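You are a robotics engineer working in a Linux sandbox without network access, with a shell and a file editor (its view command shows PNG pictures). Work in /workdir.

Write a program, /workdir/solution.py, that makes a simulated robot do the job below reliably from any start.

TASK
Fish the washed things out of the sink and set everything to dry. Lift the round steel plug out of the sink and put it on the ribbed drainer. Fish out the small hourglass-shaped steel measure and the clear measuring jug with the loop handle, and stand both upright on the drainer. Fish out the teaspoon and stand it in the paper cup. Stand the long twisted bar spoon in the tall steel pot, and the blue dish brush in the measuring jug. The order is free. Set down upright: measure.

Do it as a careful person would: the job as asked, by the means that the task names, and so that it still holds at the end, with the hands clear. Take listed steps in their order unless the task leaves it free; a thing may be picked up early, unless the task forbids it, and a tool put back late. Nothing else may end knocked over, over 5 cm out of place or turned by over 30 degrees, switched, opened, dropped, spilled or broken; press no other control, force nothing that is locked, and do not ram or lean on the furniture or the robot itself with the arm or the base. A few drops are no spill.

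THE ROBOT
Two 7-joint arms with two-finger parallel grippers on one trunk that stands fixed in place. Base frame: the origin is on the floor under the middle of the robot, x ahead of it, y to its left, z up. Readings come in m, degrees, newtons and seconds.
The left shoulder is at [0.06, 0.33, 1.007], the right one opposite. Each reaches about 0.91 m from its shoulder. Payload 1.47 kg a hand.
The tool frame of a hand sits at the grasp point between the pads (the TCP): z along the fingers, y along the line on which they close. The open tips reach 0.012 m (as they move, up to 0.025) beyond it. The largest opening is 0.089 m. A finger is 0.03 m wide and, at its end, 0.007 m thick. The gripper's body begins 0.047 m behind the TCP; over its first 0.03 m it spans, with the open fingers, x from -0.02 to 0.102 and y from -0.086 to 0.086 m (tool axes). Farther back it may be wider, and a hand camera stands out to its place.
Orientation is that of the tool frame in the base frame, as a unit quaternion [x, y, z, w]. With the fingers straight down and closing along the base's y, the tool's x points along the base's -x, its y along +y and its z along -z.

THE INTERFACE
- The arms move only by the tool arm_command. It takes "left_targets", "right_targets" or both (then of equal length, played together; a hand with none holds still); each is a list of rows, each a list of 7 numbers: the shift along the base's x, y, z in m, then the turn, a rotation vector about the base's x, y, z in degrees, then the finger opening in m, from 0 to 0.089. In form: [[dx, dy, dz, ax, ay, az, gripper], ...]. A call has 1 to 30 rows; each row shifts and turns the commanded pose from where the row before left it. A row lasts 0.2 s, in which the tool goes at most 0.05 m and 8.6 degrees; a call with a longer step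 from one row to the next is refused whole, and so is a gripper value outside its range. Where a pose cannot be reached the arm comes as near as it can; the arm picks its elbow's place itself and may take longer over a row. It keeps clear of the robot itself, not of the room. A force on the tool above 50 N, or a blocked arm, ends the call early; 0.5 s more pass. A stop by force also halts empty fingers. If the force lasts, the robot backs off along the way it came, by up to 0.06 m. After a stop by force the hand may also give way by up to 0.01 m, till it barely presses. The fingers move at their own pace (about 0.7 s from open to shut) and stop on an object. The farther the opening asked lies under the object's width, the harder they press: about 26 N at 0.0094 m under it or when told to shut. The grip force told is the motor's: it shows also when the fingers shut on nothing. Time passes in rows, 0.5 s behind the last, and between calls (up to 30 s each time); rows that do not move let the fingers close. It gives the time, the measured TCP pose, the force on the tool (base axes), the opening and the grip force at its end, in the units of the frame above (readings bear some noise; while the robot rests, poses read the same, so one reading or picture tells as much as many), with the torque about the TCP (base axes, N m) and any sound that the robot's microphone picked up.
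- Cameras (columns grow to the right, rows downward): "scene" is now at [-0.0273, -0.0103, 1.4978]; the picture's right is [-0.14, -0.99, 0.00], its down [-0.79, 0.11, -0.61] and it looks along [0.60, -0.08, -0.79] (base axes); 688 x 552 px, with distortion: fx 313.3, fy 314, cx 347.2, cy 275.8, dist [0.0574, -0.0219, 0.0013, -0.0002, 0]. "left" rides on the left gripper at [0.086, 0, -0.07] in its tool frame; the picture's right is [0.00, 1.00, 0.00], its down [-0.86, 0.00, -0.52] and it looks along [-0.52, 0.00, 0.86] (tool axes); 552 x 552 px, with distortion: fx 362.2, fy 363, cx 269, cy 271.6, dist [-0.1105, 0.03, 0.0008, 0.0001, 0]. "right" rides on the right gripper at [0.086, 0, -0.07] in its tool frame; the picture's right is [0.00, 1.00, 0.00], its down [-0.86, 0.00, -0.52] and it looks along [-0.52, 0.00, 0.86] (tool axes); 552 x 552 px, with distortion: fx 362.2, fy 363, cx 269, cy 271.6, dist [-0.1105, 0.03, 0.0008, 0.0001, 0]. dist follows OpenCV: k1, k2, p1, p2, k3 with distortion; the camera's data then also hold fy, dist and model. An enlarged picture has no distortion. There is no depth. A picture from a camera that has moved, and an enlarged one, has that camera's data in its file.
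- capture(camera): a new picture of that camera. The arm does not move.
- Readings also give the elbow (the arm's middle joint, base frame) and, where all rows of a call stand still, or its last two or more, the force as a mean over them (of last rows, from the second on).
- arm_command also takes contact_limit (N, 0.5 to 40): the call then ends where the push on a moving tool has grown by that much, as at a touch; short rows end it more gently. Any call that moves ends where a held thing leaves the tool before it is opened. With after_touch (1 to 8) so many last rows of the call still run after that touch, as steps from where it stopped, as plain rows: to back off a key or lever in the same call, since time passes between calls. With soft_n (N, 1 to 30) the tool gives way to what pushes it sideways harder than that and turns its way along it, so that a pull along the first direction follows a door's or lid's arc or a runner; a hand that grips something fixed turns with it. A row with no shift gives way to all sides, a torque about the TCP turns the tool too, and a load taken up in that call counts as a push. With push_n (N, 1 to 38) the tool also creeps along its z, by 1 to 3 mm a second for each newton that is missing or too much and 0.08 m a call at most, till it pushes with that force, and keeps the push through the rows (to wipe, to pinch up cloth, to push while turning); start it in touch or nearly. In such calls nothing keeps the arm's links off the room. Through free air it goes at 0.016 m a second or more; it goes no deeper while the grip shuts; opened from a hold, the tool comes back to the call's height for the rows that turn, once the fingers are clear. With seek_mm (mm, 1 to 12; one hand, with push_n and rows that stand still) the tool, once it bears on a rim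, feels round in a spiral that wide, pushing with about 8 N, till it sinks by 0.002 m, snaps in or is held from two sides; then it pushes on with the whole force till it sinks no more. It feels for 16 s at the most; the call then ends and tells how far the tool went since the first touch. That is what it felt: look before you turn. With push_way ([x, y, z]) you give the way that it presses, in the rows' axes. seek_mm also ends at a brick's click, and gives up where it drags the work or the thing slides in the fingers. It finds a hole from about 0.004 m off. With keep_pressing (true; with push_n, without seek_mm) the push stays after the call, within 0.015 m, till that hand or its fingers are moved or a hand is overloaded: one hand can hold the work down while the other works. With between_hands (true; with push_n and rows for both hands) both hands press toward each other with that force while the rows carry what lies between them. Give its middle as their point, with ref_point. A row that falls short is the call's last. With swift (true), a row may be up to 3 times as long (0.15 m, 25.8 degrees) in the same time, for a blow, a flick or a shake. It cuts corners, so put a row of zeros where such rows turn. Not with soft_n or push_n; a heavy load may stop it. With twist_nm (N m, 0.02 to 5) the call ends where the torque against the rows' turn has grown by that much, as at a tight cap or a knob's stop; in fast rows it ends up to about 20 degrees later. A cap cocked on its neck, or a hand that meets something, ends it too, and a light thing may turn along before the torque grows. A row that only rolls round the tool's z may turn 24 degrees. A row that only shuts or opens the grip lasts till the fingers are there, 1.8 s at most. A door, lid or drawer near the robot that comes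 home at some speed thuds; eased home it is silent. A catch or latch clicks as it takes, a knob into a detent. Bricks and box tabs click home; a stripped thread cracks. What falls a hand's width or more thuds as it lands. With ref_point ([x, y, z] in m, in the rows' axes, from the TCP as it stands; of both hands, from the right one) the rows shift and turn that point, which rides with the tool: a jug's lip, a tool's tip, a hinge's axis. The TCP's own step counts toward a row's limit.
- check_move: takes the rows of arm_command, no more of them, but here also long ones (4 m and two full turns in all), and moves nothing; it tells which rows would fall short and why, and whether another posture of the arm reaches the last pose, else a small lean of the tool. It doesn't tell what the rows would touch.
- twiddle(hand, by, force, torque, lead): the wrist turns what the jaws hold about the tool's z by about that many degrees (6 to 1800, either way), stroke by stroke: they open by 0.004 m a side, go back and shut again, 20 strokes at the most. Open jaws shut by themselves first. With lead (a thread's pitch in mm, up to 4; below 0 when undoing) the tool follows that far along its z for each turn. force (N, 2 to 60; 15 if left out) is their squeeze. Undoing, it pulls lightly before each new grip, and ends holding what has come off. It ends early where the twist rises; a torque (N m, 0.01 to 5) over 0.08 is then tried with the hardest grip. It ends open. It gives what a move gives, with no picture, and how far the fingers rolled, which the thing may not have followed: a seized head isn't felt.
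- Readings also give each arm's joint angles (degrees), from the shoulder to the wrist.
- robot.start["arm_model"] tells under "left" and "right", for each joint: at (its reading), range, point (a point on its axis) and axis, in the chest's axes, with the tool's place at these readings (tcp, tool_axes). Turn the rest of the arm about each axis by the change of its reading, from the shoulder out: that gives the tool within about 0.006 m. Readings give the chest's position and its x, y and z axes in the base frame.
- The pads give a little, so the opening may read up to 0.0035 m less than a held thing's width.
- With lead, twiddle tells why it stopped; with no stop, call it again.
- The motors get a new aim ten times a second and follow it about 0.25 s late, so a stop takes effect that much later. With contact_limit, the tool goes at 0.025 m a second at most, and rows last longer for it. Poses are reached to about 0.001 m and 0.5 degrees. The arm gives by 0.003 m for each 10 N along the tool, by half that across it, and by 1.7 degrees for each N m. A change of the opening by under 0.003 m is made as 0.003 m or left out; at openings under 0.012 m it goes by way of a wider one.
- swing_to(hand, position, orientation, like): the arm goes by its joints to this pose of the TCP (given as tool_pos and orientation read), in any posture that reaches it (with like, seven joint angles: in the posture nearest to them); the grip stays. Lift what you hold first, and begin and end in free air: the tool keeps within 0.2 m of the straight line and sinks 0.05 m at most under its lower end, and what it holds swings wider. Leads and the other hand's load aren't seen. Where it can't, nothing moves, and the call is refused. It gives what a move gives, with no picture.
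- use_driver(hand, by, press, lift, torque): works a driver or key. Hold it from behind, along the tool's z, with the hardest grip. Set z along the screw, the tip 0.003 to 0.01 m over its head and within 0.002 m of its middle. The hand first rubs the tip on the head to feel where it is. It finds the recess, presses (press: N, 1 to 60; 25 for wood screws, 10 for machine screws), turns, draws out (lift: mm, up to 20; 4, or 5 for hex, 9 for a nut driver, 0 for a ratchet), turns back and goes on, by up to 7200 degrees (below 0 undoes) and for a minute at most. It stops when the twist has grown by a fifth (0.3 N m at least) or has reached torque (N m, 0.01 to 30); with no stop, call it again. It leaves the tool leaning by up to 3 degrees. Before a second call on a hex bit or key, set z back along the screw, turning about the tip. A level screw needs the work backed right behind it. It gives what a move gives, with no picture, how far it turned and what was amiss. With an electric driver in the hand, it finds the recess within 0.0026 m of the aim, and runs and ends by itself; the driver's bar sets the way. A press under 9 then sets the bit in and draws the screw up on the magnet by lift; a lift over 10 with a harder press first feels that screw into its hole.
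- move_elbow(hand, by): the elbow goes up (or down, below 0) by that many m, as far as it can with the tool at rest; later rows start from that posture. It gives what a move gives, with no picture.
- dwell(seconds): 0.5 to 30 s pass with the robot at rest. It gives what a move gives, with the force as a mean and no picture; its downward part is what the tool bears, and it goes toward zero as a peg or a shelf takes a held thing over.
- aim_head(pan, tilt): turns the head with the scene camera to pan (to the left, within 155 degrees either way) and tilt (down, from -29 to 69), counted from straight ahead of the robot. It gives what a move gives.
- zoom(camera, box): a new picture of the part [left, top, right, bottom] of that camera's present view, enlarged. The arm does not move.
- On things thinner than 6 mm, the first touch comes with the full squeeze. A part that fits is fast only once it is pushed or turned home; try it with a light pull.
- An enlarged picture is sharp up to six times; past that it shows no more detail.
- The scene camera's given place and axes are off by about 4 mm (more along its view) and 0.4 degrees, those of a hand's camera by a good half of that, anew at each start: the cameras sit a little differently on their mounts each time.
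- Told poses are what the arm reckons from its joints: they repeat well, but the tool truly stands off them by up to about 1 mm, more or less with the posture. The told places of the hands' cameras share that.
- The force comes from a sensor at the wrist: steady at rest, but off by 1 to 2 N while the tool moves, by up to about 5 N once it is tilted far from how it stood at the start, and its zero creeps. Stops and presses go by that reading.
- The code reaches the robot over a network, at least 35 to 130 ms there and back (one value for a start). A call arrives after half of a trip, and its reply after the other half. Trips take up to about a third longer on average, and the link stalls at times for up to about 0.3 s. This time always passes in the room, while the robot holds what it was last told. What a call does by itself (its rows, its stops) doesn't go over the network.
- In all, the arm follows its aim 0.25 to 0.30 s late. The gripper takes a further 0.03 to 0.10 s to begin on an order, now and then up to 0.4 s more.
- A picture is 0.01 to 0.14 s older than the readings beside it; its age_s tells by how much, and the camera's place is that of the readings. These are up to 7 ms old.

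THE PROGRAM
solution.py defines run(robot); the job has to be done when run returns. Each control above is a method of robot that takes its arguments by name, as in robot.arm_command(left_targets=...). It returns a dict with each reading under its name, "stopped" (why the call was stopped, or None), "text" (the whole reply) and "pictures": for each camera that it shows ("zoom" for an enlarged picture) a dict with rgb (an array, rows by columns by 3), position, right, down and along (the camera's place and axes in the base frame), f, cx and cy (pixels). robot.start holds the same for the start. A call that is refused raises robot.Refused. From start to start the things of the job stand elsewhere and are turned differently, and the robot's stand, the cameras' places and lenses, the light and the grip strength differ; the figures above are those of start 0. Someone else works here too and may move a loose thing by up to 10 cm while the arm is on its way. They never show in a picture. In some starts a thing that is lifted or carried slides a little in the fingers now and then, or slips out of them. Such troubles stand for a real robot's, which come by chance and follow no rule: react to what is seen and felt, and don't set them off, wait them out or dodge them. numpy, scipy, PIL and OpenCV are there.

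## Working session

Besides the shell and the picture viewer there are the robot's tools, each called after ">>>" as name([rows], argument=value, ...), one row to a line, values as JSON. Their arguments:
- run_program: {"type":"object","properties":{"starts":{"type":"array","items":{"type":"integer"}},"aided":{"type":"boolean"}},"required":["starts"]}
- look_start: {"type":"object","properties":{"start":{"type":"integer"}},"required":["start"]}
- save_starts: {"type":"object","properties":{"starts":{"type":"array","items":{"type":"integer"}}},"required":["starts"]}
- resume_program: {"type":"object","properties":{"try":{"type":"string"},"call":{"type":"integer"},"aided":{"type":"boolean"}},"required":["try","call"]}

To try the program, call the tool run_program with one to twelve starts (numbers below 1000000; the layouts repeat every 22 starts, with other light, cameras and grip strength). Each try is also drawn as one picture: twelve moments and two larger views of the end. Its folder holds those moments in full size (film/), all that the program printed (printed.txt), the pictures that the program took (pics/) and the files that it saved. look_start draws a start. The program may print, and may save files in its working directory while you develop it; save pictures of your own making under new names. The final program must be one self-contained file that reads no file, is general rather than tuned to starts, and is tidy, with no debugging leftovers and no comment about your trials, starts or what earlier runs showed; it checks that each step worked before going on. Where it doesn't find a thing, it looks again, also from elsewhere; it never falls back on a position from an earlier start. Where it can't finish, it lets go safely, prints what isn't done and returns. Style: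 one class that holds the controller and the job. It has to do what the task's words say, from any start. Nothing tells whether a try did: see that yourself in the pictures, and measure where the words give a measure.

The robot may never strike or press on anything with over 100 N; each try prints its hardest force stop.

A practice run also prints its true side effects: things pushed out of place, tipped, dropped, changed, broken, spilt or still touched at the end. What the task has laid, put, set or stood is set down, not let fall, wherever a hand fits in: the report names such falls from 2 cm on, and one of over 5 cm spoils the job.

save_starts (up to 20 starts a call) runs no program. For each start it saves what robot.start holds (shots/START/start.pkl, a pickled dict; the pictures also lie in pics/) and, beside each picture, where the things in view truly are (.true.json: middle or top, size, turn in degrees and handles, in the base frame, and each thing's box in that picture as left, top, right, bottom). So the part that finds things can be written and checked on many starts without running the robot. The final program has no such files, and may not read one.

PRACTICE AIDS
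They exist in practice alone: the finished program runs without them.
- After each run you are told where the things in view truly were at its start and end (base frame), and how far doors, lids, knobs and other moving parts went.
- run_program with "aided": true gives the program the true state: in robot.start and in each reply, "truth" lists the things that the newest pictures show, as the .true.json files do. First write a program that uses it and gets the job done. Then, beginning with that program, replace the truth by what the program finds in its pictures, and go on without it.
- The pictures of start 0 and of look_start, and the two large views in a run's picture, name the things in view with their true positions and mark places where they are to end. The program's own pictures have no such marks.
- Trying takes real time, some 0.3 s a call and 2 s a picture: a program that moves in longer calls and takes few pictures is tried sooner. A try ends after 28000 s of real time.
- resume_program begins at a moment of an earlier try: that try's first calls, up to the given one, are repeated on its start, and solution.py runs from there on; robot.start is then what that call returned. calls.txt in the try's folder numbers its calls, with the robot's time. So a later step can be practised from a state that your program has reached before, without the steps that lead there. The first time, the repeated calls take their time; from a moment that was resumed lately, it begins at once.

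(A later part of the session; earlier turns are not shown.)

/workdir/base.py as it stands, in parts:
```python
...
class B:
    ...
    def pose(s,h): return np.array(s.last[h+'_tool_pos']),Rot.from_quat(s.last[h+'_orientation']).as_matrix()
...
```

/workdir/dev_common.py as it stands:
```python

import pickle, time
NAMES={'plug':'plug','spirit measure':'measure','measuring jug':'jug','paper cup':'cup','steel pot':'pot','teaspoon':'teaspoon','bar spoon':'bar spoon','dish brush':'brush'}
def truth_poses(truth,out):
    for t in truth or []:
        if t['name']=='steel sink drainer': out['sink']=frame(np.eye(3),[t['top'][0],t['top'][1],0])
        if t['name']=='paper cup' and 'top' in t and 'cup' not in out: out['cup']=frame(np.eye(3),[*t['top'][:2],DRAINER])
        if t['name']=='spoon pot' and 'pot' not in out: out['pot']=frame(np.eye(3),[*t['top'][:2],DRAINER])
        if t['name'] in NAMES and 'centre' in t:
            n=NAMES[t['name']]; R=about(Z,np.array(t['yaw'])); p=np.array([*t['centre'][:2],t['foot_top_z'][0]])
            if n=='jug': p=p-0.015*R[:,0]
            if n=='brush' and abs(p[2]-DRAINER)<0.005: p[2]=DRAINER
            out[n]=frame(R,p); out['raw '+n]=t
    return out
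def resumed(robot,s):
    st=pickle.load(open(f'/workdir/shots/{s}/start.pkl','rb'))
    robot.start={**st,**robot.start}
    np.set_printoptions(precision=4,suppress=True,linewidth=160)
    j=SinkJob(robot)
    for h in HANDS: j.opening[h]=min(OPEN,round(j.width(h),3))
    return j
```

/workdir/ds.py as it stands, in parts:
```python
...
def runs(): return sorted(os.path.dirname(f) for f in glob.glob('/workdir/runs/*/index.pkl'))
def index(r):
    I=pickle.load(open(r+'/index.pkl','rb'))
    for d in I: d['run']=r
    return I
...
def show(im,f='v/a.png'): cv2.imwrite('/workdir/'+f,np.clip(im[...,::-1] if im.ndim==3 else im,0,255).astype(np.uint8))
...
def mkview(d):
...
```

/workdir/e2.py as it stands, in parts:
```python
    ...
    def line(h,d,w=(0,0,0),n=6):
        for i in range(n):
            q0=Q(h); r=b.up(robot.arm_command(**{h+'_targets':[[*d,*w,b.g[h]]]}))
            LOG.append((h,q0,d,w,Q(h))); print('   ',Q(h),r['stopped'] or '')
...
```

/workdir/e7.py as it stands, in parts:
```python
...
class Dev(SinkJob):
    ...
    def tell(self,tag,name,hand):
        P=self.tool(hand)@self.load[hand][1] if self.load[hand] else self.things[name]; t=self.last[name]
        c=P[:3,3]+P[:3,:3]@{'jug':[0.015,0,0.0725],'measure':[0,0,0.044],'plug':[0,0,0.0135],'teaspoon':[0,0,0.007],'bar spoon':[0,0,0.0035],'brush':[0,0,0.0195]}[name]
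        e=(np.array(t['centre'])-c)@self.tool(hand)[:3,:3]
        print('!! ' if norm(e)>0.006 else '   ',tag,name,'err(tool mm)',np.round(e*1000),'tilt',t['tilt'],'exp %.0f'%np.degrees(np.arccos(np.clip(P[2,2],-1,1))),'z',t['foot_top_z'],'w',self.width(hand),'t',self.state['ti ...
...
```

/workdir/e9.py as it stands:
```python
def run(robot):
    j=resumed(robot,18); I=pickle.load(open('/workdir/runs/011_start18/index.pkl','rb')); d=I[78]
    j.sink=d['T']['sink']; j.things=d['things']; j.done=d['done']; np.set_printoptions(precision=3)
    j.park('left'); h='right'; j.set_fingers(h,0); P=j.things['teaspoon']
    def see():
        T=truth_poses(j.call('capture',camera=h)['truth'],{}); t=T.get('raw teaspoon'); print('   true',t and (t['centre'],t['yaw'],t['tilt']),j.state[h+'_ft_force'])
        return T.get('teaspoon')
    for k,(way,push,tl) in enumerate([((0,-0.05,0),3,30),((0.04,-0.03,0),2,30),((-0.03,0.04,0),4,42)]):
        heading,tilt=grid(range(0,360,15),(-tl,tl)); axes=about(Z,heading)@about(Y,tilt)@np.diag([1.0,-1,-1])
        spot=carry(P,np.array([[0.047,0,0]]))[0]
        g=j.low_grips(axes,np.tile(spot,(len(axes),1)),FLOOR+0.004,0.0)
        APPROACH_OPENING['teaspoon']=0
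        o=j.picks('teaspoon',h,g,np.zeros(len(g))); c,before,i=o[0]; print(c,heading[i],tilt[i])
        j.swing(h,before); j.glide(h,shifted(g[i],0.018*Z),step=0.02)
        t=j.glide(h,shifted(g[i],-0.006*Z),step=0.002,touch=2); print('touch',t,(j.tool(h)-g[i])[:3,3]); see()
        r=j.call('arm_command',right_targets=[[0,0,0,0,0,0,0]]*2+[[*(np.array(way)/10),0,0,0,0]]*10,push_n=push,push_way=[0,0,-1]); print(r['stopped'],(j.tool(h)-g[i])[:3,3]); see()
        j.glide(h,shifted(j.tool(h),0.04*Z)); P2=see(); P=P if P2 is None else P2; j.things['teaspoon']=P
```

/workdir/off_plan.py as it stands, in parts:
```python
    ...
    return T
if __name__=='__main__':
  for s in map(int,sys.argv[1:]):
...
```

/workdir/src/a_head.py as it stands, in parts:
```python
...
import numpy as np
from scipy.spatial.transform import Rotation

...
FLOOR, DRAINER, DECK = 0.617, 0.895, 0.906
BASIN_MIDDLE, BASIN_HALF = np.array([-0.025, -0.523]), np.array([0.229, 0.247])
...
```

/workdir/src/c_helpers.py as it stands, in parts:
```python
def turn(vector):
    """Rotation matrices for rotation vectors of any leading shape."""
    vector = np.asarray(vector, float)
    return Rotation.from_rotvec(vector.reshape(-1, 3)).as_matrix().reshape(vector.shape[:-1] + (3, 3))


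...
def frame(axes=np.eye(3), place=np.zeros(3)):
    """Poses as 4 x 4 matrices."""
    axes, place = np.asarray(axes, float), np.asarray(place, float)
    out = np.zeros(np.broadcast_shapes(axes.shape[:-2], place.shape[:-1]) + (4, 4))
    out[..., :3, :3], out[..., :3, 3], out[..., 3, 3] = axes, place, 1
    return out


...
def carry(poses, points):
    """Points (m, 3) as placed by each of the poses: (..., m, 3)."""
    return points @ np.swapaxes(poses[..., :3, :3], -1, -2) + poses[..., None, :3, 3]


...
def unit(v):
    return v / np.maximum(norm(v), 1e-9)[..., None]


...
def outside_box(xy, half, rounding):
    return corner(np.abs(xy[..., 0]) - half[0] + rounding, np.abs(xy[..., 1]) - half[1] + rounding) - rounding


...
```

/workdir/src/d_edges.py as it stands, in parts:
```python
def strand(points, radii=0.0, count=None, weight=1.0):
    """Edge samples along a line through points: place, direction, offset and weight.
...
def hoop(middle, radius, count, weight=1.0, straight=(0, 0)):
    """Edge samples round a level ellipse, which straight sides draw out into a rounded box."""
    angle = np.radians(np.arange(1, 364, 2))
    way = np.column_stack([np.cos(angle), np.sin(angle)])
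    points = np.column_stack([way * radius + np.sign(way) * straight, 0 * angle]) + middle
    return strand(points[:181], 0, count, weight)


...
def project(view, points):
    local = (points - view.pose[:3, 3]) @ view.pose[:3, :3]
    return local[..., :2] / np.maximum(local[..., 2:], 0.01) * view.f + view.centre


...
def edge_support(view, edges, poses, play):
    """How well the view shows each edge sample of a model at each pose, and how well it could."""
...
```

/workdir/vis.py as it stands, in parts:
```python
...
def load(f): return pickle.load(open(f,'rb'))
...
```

View /workdir/v/a.png

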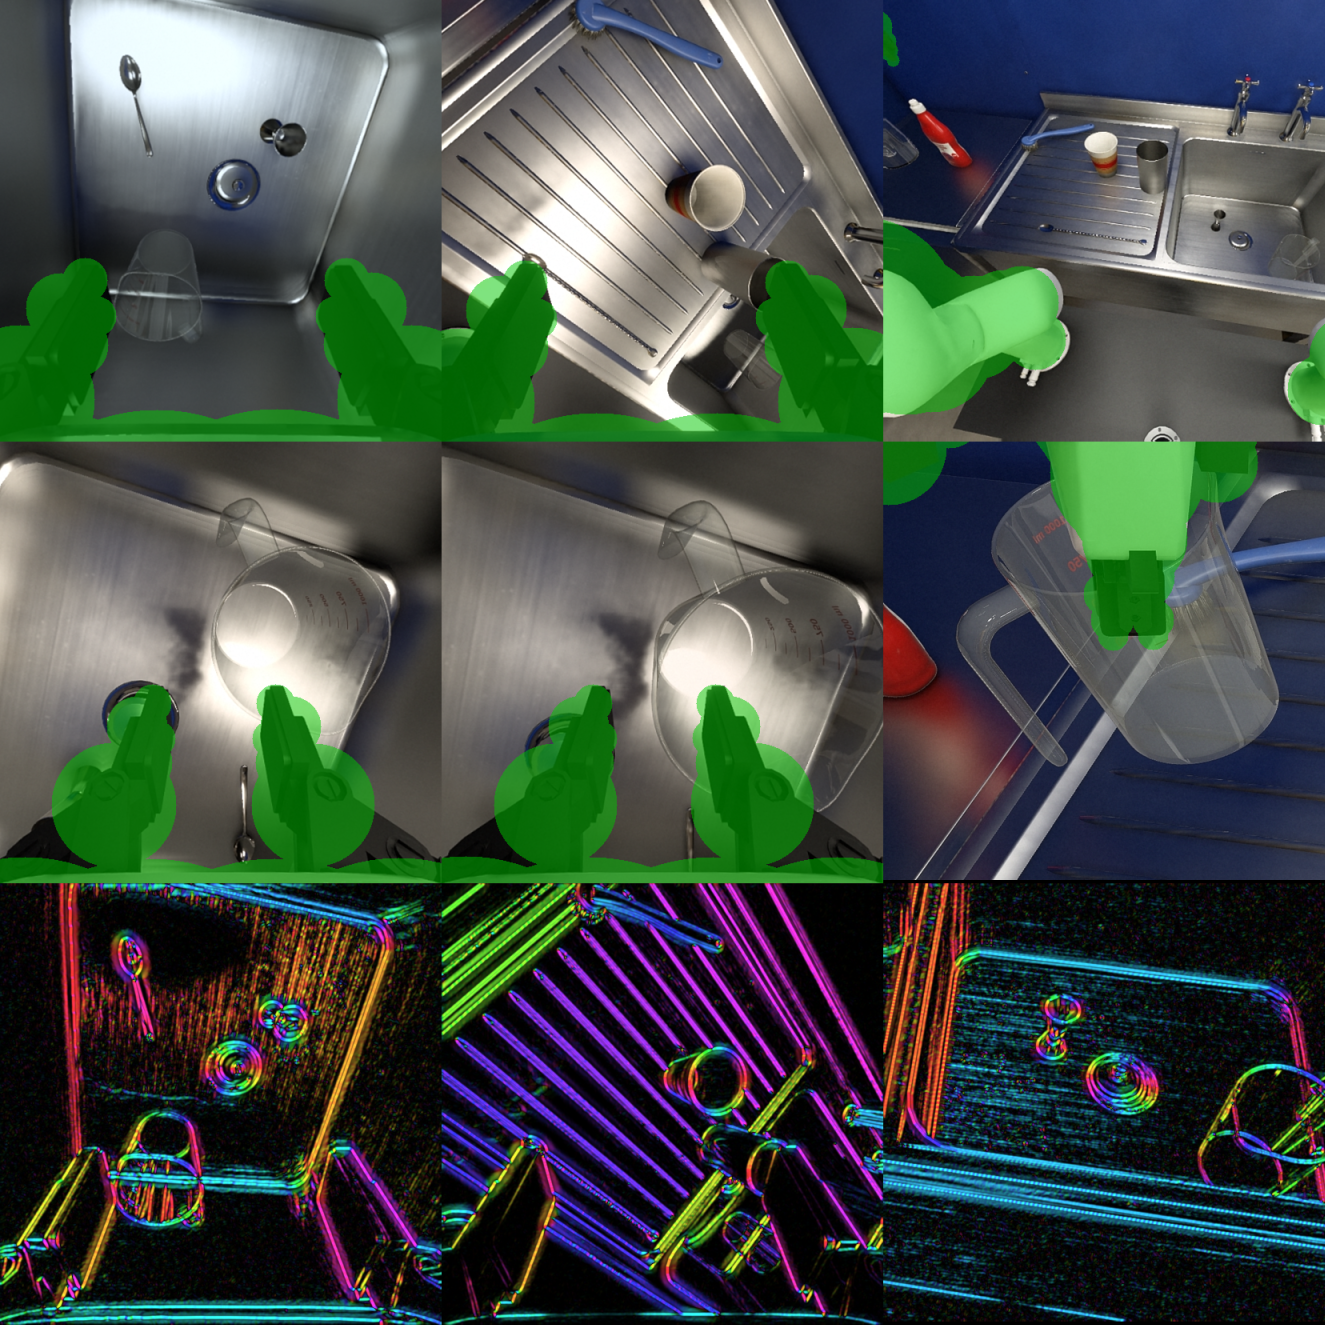

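```bash
cd /workdir; cat >> src/d_edges.py <<'EOF'


def climb(score, count, step, rounds=30):
    """The parameters near zero at which a function of many parameter rows is highest."""
    probes = np.vstack([np.zeros(count), step * np.eye(count), -step * np.eye(count)])

    def loss(x):
        values = score(x + probes).astype(float)
        return -values[0], (values[count + 1:] - values[1:count + 1]) / (2 * step)

    return minimize(loss, np.zeros(count), jac=True, method='L-BFGS-B', options={'maxfun': rounds, 'maxls': 5}).x


def nudge(rows):
    """Poses for rows of a shift and a rotation vector."""
    return frame(turn(rows[..., 3:]), rows[..., :3])
EOF
sed -i 's/^from scipy.spatial/from scipy.optimize import minimize\nfrom scipy.spatial/' src/a_head.py
cat > cal.py <<'EOF'
from ds import *
PARTS={'ribs':np.vstack([strand([(0.182-0.0444*k,-0.2,0.897),(0.182-0.0444*k,0.2,0.897)],0,8) for k in range(10)]),
 'border':hoop((0,0,0.896),0.03,80,straight=(0.227,0.199)),
 'floor':hoop((-0.023,-0.523,0.62),0.035,80,straight=(0.19,0.208)),
 'drain':hoop((0.004,-0.523,0.618),0.044,24),
 'top':hoop((-0.025,-0.523,0.9),0.045,80,straight=(0.195,0.212))}
CAMS=('scene','left','right')
def mount(v):
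    if v.camera=='scene': return frame(np.eye(3),v.told[:3,3])
    return frame(v.told[:3,:3],v.told[:3,3])
def visible(v,E,sink):
    P=carry(sink,E[:,:3]); eye=v.told[:3,3]
    t=np.clip((DECK-P[:,2])/(eye[2]-P[:,2]),0,1); C=P+(eye-P)*t[:,None]
    ok=(P[:,2]>0.85)|(outside_box(((C-sink[:3,3])@sink[:3,:3])[:,:2]-BASIN_MIDDLE,BASIN_HALF,0.05)<0.005)
    uv=project(v,P); ok&=(uv>0).all(1)&(uv<v.rgb.shape[1::-1]).all(1)
    return E[ok]
SIG=np.array([0.0025]*3+[0.004]*3)
def calibrate(views,sink,E,fix=False,prior=0.5):
    Es=[visible(v,E,sink) for v in views]; x0=np.zeros(21)
    def unpack(x):
        s=np.zeros((len(x),6)); s[:,[0,1,5]]=x[:,:3]*(0.003,0.003,0.004)*(0 if fix else 1)
        return sink@nudge(s),{c:nudge(x[:,3+6*k:9+6*k]*SIG*(1.7 if c=='scene' else 1)) for k,c in enumerate(CAMS)}
    for play in (0.005,0.0025,0.001):
        def score(dx):
            x=x0+dx; S,C=unpack(x); tot=-prior*(x[:,3:]**2).sum(1)
            for v,e in zip(views,Es):
                if len(e)>3:
                    v.pose=v.told; tot=tot+edge_support(v,e,v.told@np.linalg.inv(v.told@C[v.camera])@S,play)[0].sum(1)
            return tot
        x0=x0+climb(score,21,0.1,60)
    S,C=unpack(x0[None]); return S[0],{c:C[c][0] for c in C},x0
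def survey_views(I,kind):
    return [mkview(d) for d in I if d['tag'].startswith('survey') and (('tile' not in d['tag']) if kind=='full' else (d['zoom']))]
if __name__=='__main__':
    E=np.vstack(list(PARTS.values()))
    for r in runs():
        I=index(r); T=I[-1]['T']['sink']
        for kind in ('full','tile'):
            V=survey_views(I,kind); t=time.time(); S,C,x=calibrate(V,T,E)
            print(r[-12:],kind,np.round((S-T)[:2,3]*1000,1),'%.2f'%np.degrees(S[1,0]),np.round(x[3:],1),'%.1fs'%(time.time()-t),''.join(v.camera[0] for v in V if kind=='full'))
EOF
OMP_NUM_THREADS=1 python cal.py
```

```text
s/010_start2 full [-2.1  2. ] 0.21 [ 0.3 -0.3  1.7 -0.6 -0.6 -0.5 -0.5  2.   0.4  0.6  0.2 -0.7 -0.2  0.7 -2.   0.8 -0.2 -0.5] 1.3s rrrlsss
s/010_start2 tile [-0.3  0.5] 0.15 [ 0.  -1.2  0.9 -1.   0.  -0.5  0.1  1.2  0.3 -0.3  0.9 -0.4 -0.4  0.3 -2.2 -0.1  0.2 -0.1] 2.8s 
/011_start11 full [-2.1  2.6] 0.13 [ 0.5 -1.3 -0.1 -0.1 -1.8  0.   0.6  1.1  1.   0.9  1.  -1.3  0.4  0.4 -0.8  0.5  0.5  0.5] 1.0s rrrlsss
/011_start11 tile [-5.7 -0.8] 0.22 [ 1.5 -0.6 -0.8 -0.1 -2.  -0.1  0.9  2.3  0.5 -0.1  1.3 -1.2  0.4  2.6 -0.3  1.1  0.1  0.5] 3.0s 
/011_start13 full [-3.2  3.1] 0.27 [-0.3 -0.3  1.7 -0.2 -1.4 -0.1  1.1  1.2 -0.8  0.3 -0.3  0.5 -0.7  0.7 -1.8 -0.2 -0.4 -0.9] 1.1s rrrlsss
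/011_start13 tile [-1.5  1. ] 0.31 [ 0.1 -1.3  0.8 -0.7 -1.  -0.4  1.4 -0.  -0.8  0.4  0.8 -0.2 -0.1  0.9 -1.6 -0.3 -0.5 -1. ] 2.8s 
/011_start18 full [-0.7  3.7] 0.05 [-0.3 -0.8  1.9 -0.2 -0.2  0.9 -0.3  0.9  0.7  0.  -1.1 -0.2  0.4  0.1 -0.4  0.2  0.9  0.1] 1.1s rrrlsss
/011_start18 tile [-5.2 -1.1] 0.39 [ 1.5 -0.9  0.4 -0.7 -0.4  0.1  0.2  0.2  1.5 -1.2  0.7 -1.9  0.7  2.1  0.3  1.4 -0.5 -0.8] 3.0s 
s/011_start3 full [-0.6  3.4] 0.05 [ 1.2 -1.2  0.9 -0.3  0.5 -0.1 -1.2  0.6  0.2  1.2 -0.4  0.4 -0.8  0.   0.8  0.7 -0.5  0.8] 1.3s rrrlsss
s/011_start3 tile [-0.5  2. ] 0.23 [ 2.1 -1.3  0.5 -0.5  0.2 -0.5 -0.4  1.  -0.   1.1 -0.5 -0.1 -0.9  0.4  0.9  1.4  0.1  0.2] 2.4s 
s/011_start7 full [0.2 3.4] 0.08 [ 0.  -0.2  1.1 -0.3 -0.7 -0.4  0.2  0.8  0.7  0.8 -0.7  0.5 -0.7  0.6 -2.6 -0.  -0.4  0.3] 1.0s rrllsss
s/011_start7 tile [-1.2  1.3] 0.24 [ 1.  -0.8 -0.4 -1.  -0.7 -0.9  1.   1.2  0.8  1.2 -0.7 -0.5 -1.3  1.  -1.9 -0.6  0.2 -0.9] 2.6s 
s/011_start8 full [1.1 4.2] 0.04 [-0.1 -0.6  0.6 -0.2 -0.5 -0.1  0.1  0.8  1.8  1.   0.3 -1.1  0.2  1.7 -1.1 -1.2  0.7 -0.9] 1.3s rrrlsss
s/011_start8 tile [-0.6  3.9] 0.25 [-0.1 -0.9 -0.2 -0.5 -0.4 -0.5  0.6  0.9  1.2  0.3  0.  -1.5  0.1  1.8 -1.4 -1.1  0.4 -0.5] 2.8s 
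```

```bash
cd /workdir; cat > src/e_models.py <<'EOF'


def jug_rim():
    angle = np.radians(np.arange(0, 361, 5))
    radius = 0.0565 + 0.013 * np.exp(-((angle - np.pi) / 0.36) ** 2)
    return np.column_stack([radius * np.cos(angle), radius * np.sin(angle), 0 * angle + 0.145])


EDGES = {
    'plug': [hoop((0, 0, 0.008), 0.0335, 24), hoop((0, 0, 0.019), 0.009, 10)],
    'measure': [hoop((0, 0, 0.088), 0.0213, 20), hoop((0, 0, 0.001), 0.0185, 12, 0.5),
                strand([(0, 0, 0), (0, 0, 0.036), (0, 0, 0.088)], (0.0185, 0.009, 0.0213), 7)],
    'jug': [strand(jug_rim(), 0, 32), hoop((0, 0, 0.002), 0.048, 20), strand([(0, 0, 0), (0, 0, 0.145)], (0.048, 0.0565), 6),
            strand([(0.06, 0, 0.124), (0.088, 0, 0.124), (0.094, 0, 0.11), (0.088, 0, 0.035)], 0.008, 8)],
    'cup': [hoop((0, 0, 0.111), 0.0435, 28), strand([(0, 0, 0), (0, 0, 0.105)], (0.03, 0.0415), 6)],
    'pot': [hoop((0, 0, 0.13), 0.0405, 28), strand([(0, 0, 0), (0, 0, 0.13)], 0.041, 6)],
    'teaspoon': [hoop((0.047, 0, 0.011), (0.022, 0.0135), 18),
                 strand([(-0.066, 0, 0.0015), (-0.04, 0, 0.004), (0.022, 0, 0.012)], (0.0045, 0.004, 0.002), 10)],
    'bar spoon': [hoop((0.127, 0, 0.005), (0.019, 0.012), 18), hoop((-0.135, 0, 0.0035), 0.0085, 10),
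                  strand([(-0.125, 0, 0.0035), (0.105, 0, 0.0035)], 0.0025, 14)],
    'brush': [hoop((0.101, 0, 0.03), 0.021, 14),
              strand([(-0.118, 0, 0.007), (-0.06, 0, 0.012), (0.03, 0, 0.033), (0.08, 0, 0.032)], (0.009, 0.0115, 0.008, 0.009), 16)],
}
EOF
mv src/e_models.py src/d_models.py; cat > ov.py <<'EOF'
from cal import *
_C={}
def cams(r):
    f=r+'/cal.pkl'
    if r not in _C:
        if not os.path.exists(f):
            I=index(r); pickle.dump(calibrate(survey_views(I,'tile'),I[-1]['T']['sink'],np.vstack(list(PARTS.values())),fix=True)[1],open(f,'wb'))
        _C[r]=pickle.load(open(f,'rb'))
    return _C[r]
def cview(d):
    v=mkview(d); v.pose=v.told@cams(d['run'])[v.camera]; return v
def pts(v,E,P):
    p=carry(P,E[:,:3]); t=E[:,3:6]@P[:3,:3].T; p=p+unit(np.cross(t,p-v.pose[:3,3]))*E[:,6:7]
    return project(v,p-0.001*t),project(v,p+0.001*t)
def overlay(v,items,size=440,crop=True):
    A=[pts(v,np.vstack(E) if isinstance(E,list) else E,P) for E,P in items]; a=np.vstack([x[0] for x in A]); b=np.vstack([x[1] for x in A])
    lo,hi=a.min(0),a.max(0); m=(lo+hi)/2; h=(hi-lo).max()/2*1.15+4
    if not crop: m=np.array(v.rgb.shape[1::-1])/2; h=m.max()
    s=size/2/h; im=cv2.warpAffine(v.rgb,np.array([[s,0,size/2-s*m[0]],[0,s,size/2-s*m[1]]]),(size,size),flags=cv2.INTER_CUBIC)
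    for x,y in zip((a-m)*s+size/2,(b-m)*s+size/2):
        if np.abs(x).max()<5000: cv2.line(im,tuple((x*16).astype(int).tolist()),tuple((y*16).astype(int).tolist()),(0,255,0),1,cv2.LINE_AA,4)
    return im
def sheet(ims,cols,f='v/a.png'):
    ims=ims+[ims[0]*0]*(-len(ims)%cols); show(np.vstack([np.hstack(ims[k:k+cols]) for k in range(0,len(ims),cols)]),f)
def label(im,t): cv2.putText(im,t,(3,14),0,0.45,(255,255,0),1); return im
if __name__=='__main__':
    I=index(runs()[0]); J=index('/workdir/runs/011_start7'); ims=[]
    for n in ('jug','measure','plug','teaspoon','brush','bar spoon'):
        for K in (I,J):
            d=[d for d in K if d['tag']==f'pre {n} zoom'][0]; ims.append(overlay(cview(d),[(EDGES[n],d['T'][n])],380))
    sheet(ims,4)
EOF
OMP_NUM_THREADS=1 python ov.py
```

```text
(no output)
```

View /workdir/v/a.png

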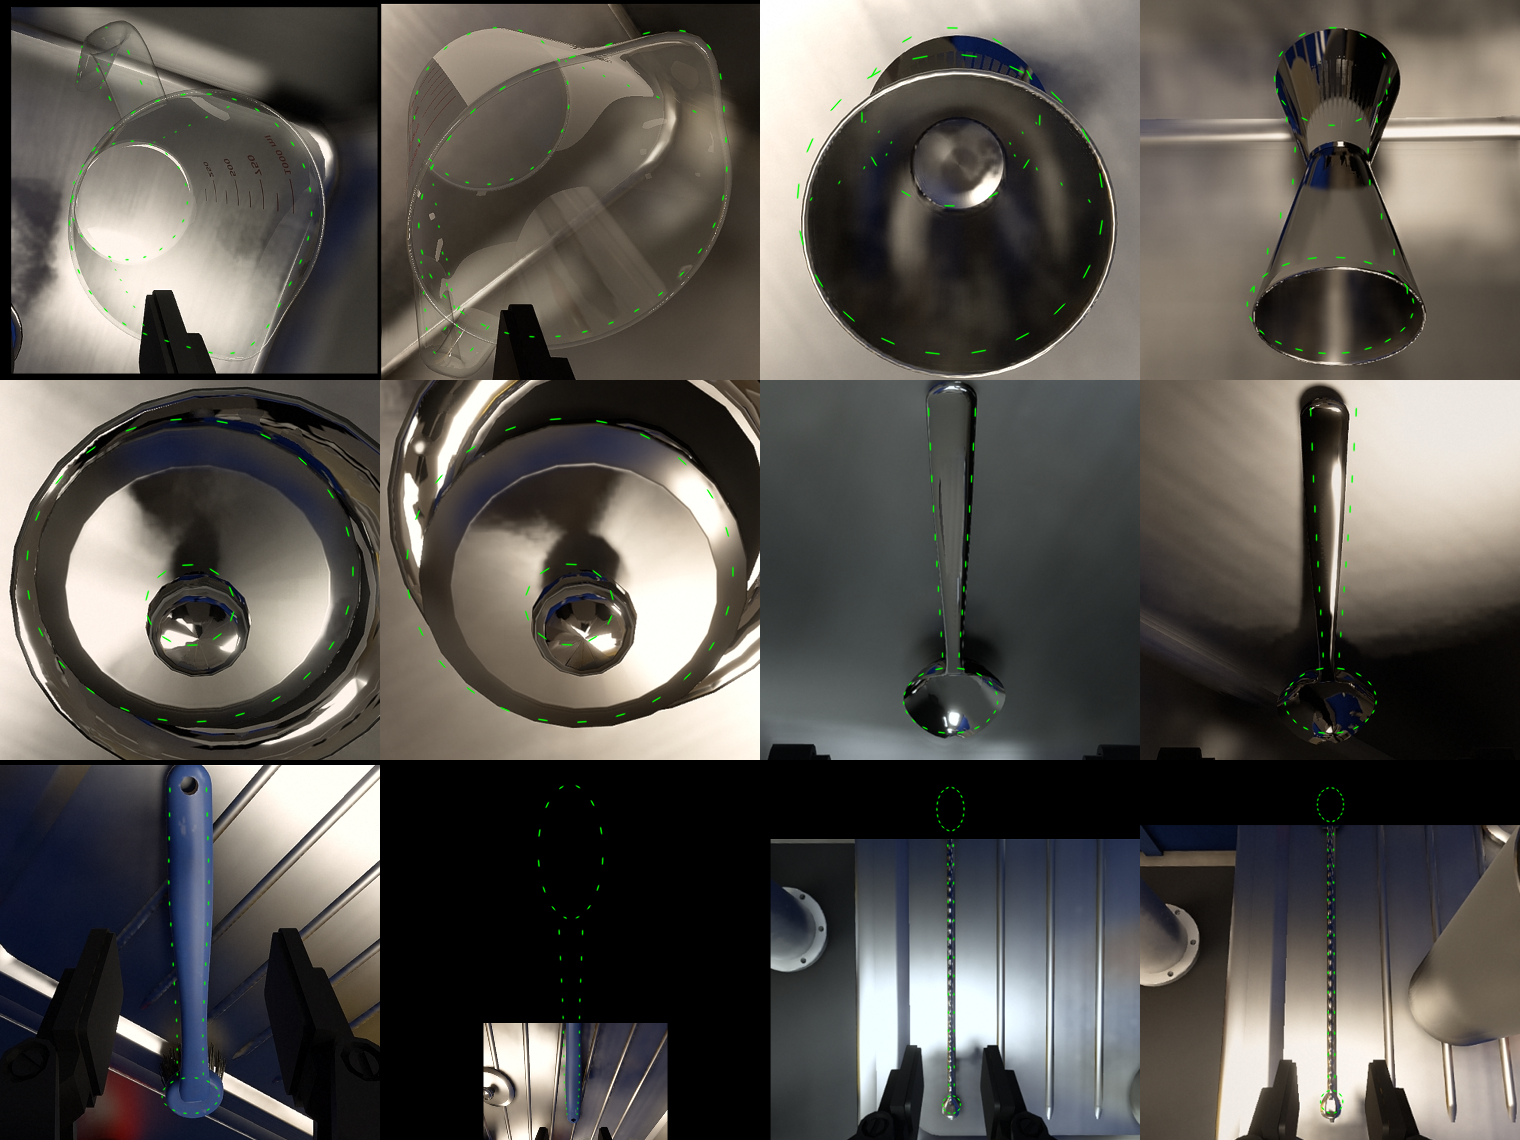

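```bash
cd /workdir; ls; wc -l src/*.py *.py
```

```text
base.py
cal.py
dev_common.py
draw.py
ds.py
e1.py
e2.py
e3.py
e4.py
e5.py
e6.py
e7.py
e8.py
e9.py
kin.py
lst.py
mont.py
off_plan.py
ov.py
pics
runs
shots
solution.py
src
start0
t1.py
t2.py
t3.py
t4.py
t5.py
v
vis.py
    50 src/a_head.py
    29 src/b_shapes.py
   124 src/c_helpers.py
     3 src/d_derived.py
    94 src/d_edges.py
    23 src/d_models.py
   300 src/e_motion.py
    51 src/f_look.py
   198 src/h_plan.py
     8 src/j_job.py
    43 base.py
    40 cal.py
    21 dev_common.py
    19 draw.py
    35 ds.py
    25 e1.py
    45 e2.py
    32 e3.py
    30 e4.py
    23 e5.py
    33 e6.py
   142 e7.py
    19 e8.py
    17 e9.py
    36 kin.py
    19 lst.py
    16 mont.py
    33 off_plan.py
    31 ov.py
   800 solution.py
    28 t1.py
    19 t2.py
    10 t3.py
    12 t4.py
     7 t5.py
    33 vis.py
  2448 total
```

```bash
cd /workdir; cat src/a_head.py src/b_shapes.py src/c_helpers.py src/d_derived.py
```

```text
"""Fish the washed things out of the sink and set everything to dry.

The things are found by matching the edges of simple shape models in pictures from
several places. Grips, set-down places and arm paths are planned against a clearance
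model of the robot, the sink and the things. Every step is checked by eye and by touch.
"""
from collections import Counter, namedtuple
from itertools import product

import cv2
import numpy as np
from scipy.optimize import minimize
from scipy.spatial.transform import Rotation

HANDS = ('left', 'right')
X, Y, Z = np.eye(3)
OPEN = 0.089

# The sink unit, in its own frame: the origin lies under the middle of the drainer.
FLOOR, DRAINER, DECK = 0.617, 0.895, 0.906
BASIN_MIDDLE, BASIN_HALF = np.array([-0.025, -0.523]), np.array([0.229, 0.247])
DRAIN = np.array([0.005, -0.523])
DRAINER_HALF = np.array([0.255, 0.23])
FRONT, BACK = -0.308, 0.295
TAP = [((0.265, 0, 0.9), (0.265, 0, 1.06), 0.025, 0.025), ((0.265, 0, 1.06), (0.265, 0, 1.095), 0.04, 0.04),
       ((0.265, 0, 1.02), (0.145, 0, 1.02), 0.022, 0.022), ((0.157, 0, 0.975), (0.157, 0, 1.02), 0.015, 0.015)]
TAPS = [(np.add(a, (0, y, 0)), np.add(b, (0, y, 0)), ra, rb) for y in (-0.433, -0.613) for a, b, ra, rb in TAP]

# Balls that cover the right arm with all joints at zero: link, place from the shoulder, radius.
ARM_BALLS = np.array([
    (0, 0, 0, -0.2, 0.065), (0, 0, 0, -0.1, 0.06), (0, 0, 0, 0, 0.06),
    (1, 0, 0.05, 0, 0.06), (1, 0, 0.04, 0.06, 0.06), (1, 0, 0.02, 0.12, 0.06),
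    (2, 0, 0, 0.18, 0.058), (2, 0.026, 0.02, 0.24, 0.06), (2, 0.052, 0.03, 0.293, 0.058),
    (3, 0.052, -0.06, 0.293, 0.058), (3, -0.01, -0.02, 0.33, 0.058), (3, -0.025, 0, 0.38, 0.05),
    (3, -0.025, 0, 0.42, 0.048), (3, -0.025, 0, 0.46, 0.048),
    (4, -0.025, -0.008, 0.495, 0.046), (4, -0.025, -0.035, 0.535, 0.045), (4, -0.025, -0.048, 0.585, 0.043),
    (4, -0.025, -0.052, 0.636, 0.044),
    (5, -0.025, 0, 0.636, 0.046), (5, -0.025, 0.038, 0.636, 0.046), (5, -0.063, 0.015, 0.645, 0.048),
    (5, -0.101, 0, 0.625, 0.046), (5, -0.101, 0, 0.66, 0.043), (5, -0.101, 0, 0.695, 0.043)])
# Balls that cover the gripper's body and its camera, in the tool frame: place, radius.
BODY_BALLS = np.array(
    [(0, 0, -0.165, 0.041), (0, 0.045, -0.165, 0.014), (0, -0.045, -0.165, 0.014),
     (0.093, 0, -0.082, 0.02), (0.068, 0, -0.1, 0.011), (0.048, 0, -0.114, 0.011)]
    + [(0, y * s, z, r) for s in (-1, 1) for y, z, r in
       ((0.011, -0.063, 0.023), (0.034, -0.061, 0.021), (0.024, -0.09, 0.031), (0.012, -0.125, 0.038))]
    + [(-0.043, y, z, 0.016) for y in (-0.01, 0.01) for z in (-0.089, -0.108)])
HEAD_BALLS = np.array([(-0.07, 0, 1.5, 0.11)] + [(-0.1, 0, z, 0.05) for z in np.arange(0.8, 1.45, 0.08)])
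CAMERA_PLACE = np.array([0.086, 0, -0.07])
CAMERA_AXES = np.array([[0, 1, 0], [-0.8556, 0, -0.5176], [-0.5176, 0, 0.8556]]).T
PARKED = np.radians([-35, -30, 0, 85, 0, 110, 0])

# The things as cut cones (two ends, two radii). Each stands or lies on z = 0; x points to its bowl, head or handle.
SHAPES = {
    'plug': [((0, 0, 0), (0, 0, 0.011), 0.034, 0.034), ((0, 0, 0.011), (0, 0, 0.027), 0.009, 0.009)],
    'measure': [((0, 0, 0), (0, 0, 0.036), 0.0185, 0.009), ((0, 0, 0.036), (0, 0, 0.088), 0.009, 0.0213)],
    'jug': [((0, 0, 0), (0, 0, 0.145), 0.048, 0.057), ((0.092, 0, 0.035), (0.09, 0, 0.122), 0.011, 0.011),
            ((0.06, 0, 0.125), (0.085, 0, 0.125), 0.009, 0.009), ((-0.052, 0, 0.115), (-0.06, 0, 0.138), 0.004, 0.01)],
    'cup': [((0, 0, 0), (0, 0, 0.112), 0.03, 0.044)],
    'pot': [((0, 0, 0), (0, 0, 0.13), 0.041, 0.041)],
    'teaspoon': [((-0.066, 0, 0.002), (0.025, 0, 0.011), 0.0045, 0.003),
                 ((0.037, 0, 0.008), (0.057, 0, 0.008), 0.012, 0.012)],
    'bar spoon': [((-0.128, 0, 0.0035), (0.11, 0, 0.0035), 0.003, 0.003),
                  ((0.118, 0, 0.0035), (0.135, 0, 0.0035), 0.011, 0.011),
                  ((-0.138, 0, 0.0035), (-0.132, 0, 0.0035), 0.008, 0.008)],
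    'brush': [((-0.112, 0, 0.007), (-0.05, 0, 0.013), 0.01, 0.011), ((-0.05, 0, 0.013), (0.05, 0, 0.032), 0.011, 0.008),
              ((0.05, 0, 0.032), (0.085, 0, 0.031), 0.008, 0.009), ((0.1, 0, 0), (0.101, 0, 0.035), 0.025, 0.021)],
}
HOLLOWS = {'jug': [((0, 0, 0.004), (0, 0, 0.29), 0.045, 0.0635)],
           'cup': [((0, 0, 0.005), (0, 0, 0.224), 0.029, 0.054)],
           'pot': [((0, 0, 0.004), (0, 0, 0.26), 0.039, 0.039)]}
HOLDER = {'teaspoon': 'cup', 'bar spoon': 'pot', 'brush': 'jug'}
CONTENT = {holder: name for name, holder in HOLDER.items()}
ORDER = ('jug', 'measure', 'plug', 'teaspoon', 'brush', 'bar spoon')
# Where along its x a long thing may be gripped, and how wide the fingers open for it.
HANDLES = {'teaspoon': (-0.038, -0.03), 'bar spoon': (-0.045, -0.07), 'brush': (-0.07, -0.085)}
APPROACH_OPENING = {'jug': 0.04, 'measure': 0.075, 'plug': 0.05, 'teaspoon': 0.032, 'bar spoon': 0.032, 'brush': 0.05}
GRIP_WIDTH = {'jug': 0.003, 'measure': 0.042, 'plug': 0.018, 'teaspoon': 0.008, 'bar spoon': 0.005, 'brush': 0.022}

Move = namedtuple('Move', 'cost name final hand before grip places')


def turn(vector):
    """Rotation matrices for rotation vectors of any leading shape."""
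    vector = np.asarray(vector, float)
    return Rotation.from_rotvec(vector.reshape(-1, 3)).as_matrix().reshape(vector.shape[:-1] + (3, 3))


def about(axis, degrees):
    return turn(np.radians(degrees)[..., None] * axis)


def frame(axes=np.eye(3), place=np.zeros(3)):
    """Poses as 4 x 4 matrices."""
    axes, place = np.asarray(axes, float), np.asarray(place, float)
    out = np.zeros(np.broadcast_shapes(axes.shape[:-2], place.shape[:-1]) + (4, 4))
    out[..., :3, :3], out[..., :3, 3], out[..., 3, 3] = axes, place, 1
    return out


def shifted(poses, shift):
    return frame(poses[..., :3, :3], poses[..., :3, 3] + shift)


def carry(poses, points):
    """Points (m, 3) as placed by each of the poses: (..., m, 3)."""
    return points @ np.swapaxes(poses[..., :3, :3], -1, -2) + poses[..., None, :3, 3]


def gap(start, end):
    """Shifts and rotation vectors that lead from poses to poses."""
    swing = end[..., :3, :3] @ np.swapaxes(start[..., :3, :3], -1, -2)
    spin = Rotation.from_quat(quaternions(swing.reshape(-1, 3, 3))).as_rotvec()
    return end[..., :3, 3] - start[..., :3, 3], spin.reshape(swing.shape[:-1])


def quaternions(m):
    """Unnormalised quaternions of rotation matrices, cheaper than scipy's checked conversion."""
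    trace = np.trace(m, axis1=1, axis2=2)
    k = np.empty((len(m), 4, 4))
    k[:, :3, :3] = m + m.transpose(0, 2, 1) + (1 - trace)[:, None, None] * np.eye(3)
    k[:, 3, :3] = k[:, :3, 3] = m[:, [2, 0, 1], [1, 2, 0]] - m[:, [1, 2, 0], [2, 0, 1]]
    k[:, 3, 3] = 1 + trace
    return k[np.arange(len(m)), np.argmax(np.diagonal(k, axis1=1, axis2=2), 1)]


def norm(v):
    return np.sqrt(np.einsum('...i,...i', v, v))


def unit(v):
    return v / np.maximum(norm(v), 1e-9)[..., None]


def grid(*ranges):
    """All combinations of the values, as one flat array per range."""
    return [g.ravel() for g in np.meshgrid(*ranges, indexing='ij')]


def cheapest(cost, count=None):
    """Indices of the least finite costs, least first."""
    order = np.argsort(cost)[:count]
    return order[np.isfinite(cost[order])]


def corner(a, b):
    """Signed distance to the region where both signed distances are negative."""
    return np.hypot(np.maximum(a, 0), np.maximum(b, 0)) + np.minimum(np.maximum(a, b), 0)


def outside_box(xy, half, rounding):
    return corner(np.abs(xy[..., 0]) - half[0] + rounding, np.abs(xy[..., 1]) - half[1] + rounding) - rounding


def cone_distance(points, cones):
    """Signed distance from points to solid cut cones, each given by its two ends and their radii."""
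    best = np.full(points.shape[:-1], np.inf)
    for a, b, ra, rb in cones:
        axis = np.subtract(b, a)
        length, offset = norm(axis), points - a
        along = offset @ (axis / length)
        radial = np.sqrt(np.maximum(np.einsum('...i,...i', offset, offset) - along ** 2, 0))
        radius = ra + (rb - ra) * np.clip(along / length, 0, 1)
        best = np.minimum(best, corner(radial - radius, np.abs(along - length / 2) - length / 2))
    return best


def ring(axis, count):
    """Unit vectors all round an axis."""
    u = unit(np.cross(axis, X if abs(axis[0]) < 0.7 else Z))
    angle = np.linspace(0, 2 * np.pi, count, endpoint=False)[:, None]
    return np.cos(angle) * u + np.sin(angle) * np.cross(axis, u)


def cone_balls(cones):
    """Balls (place, radius) that cover cones: a chain for a thin one, hoops for a wide one."""
    balls = []
    for a, b, ra, rb in cones:
        axis = np.subtract(b, a)
        for t in np.linspace(0, 1, 2 + int(norm(axis) / 0.03)):
            middle, radius = a + t * axis, ra + t * (rb - ra)
            if max(ra, rb) < 0.016:
                balls.append((*middle, radius))
            else:
                balls += [(*p, 0.003) for p in middle + (radius - 0.003) * ring(unit(axis), 6 + int(radius / 0.012))]
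    return np.array(balls)


def finger_reach(opening):
    """How far the finger tips stand beyond the TCP."""
    return np.sqrt(0.0547 ** 2 - (opening / 2 - 0.0085) ** 2) - 0.0292


def finger_balls(opening):
    tip, half = finger_reach(opening), opening / 2
    pads = [(x, half + r, tip - back, r) for x in (-0.01, 0.01) for back, r in ((0.005, 0.005), (0.018, 0.008))]
    links = [(0, half + 0.011, tip - 0.042, 0.015), (0, 0.043 + 0.72 * half, -0.045 - 0.5 * half, 0.013)]
    return np.array([(x, y * s, z, r) for x, y, z, r in pads + links for s in (-1, 1)])


def ball_gaps(a, ra, b, rb):
    """Least gap between two sets of balls, for each entry of the leading axis."""
    square = (a * a).sum(-1)[..., :, None] + (b * b).sum(-1)[..., None, :] - 2 * a @ np.swapaxes(b, -1, -2)
    return (np.sqrt(np.maximum(square, 0)) - ra[:, None] - rb).min((-1, -2))


BALLS = {name: cone_balls(cones) for name, cones in SHAPES.items()}
```

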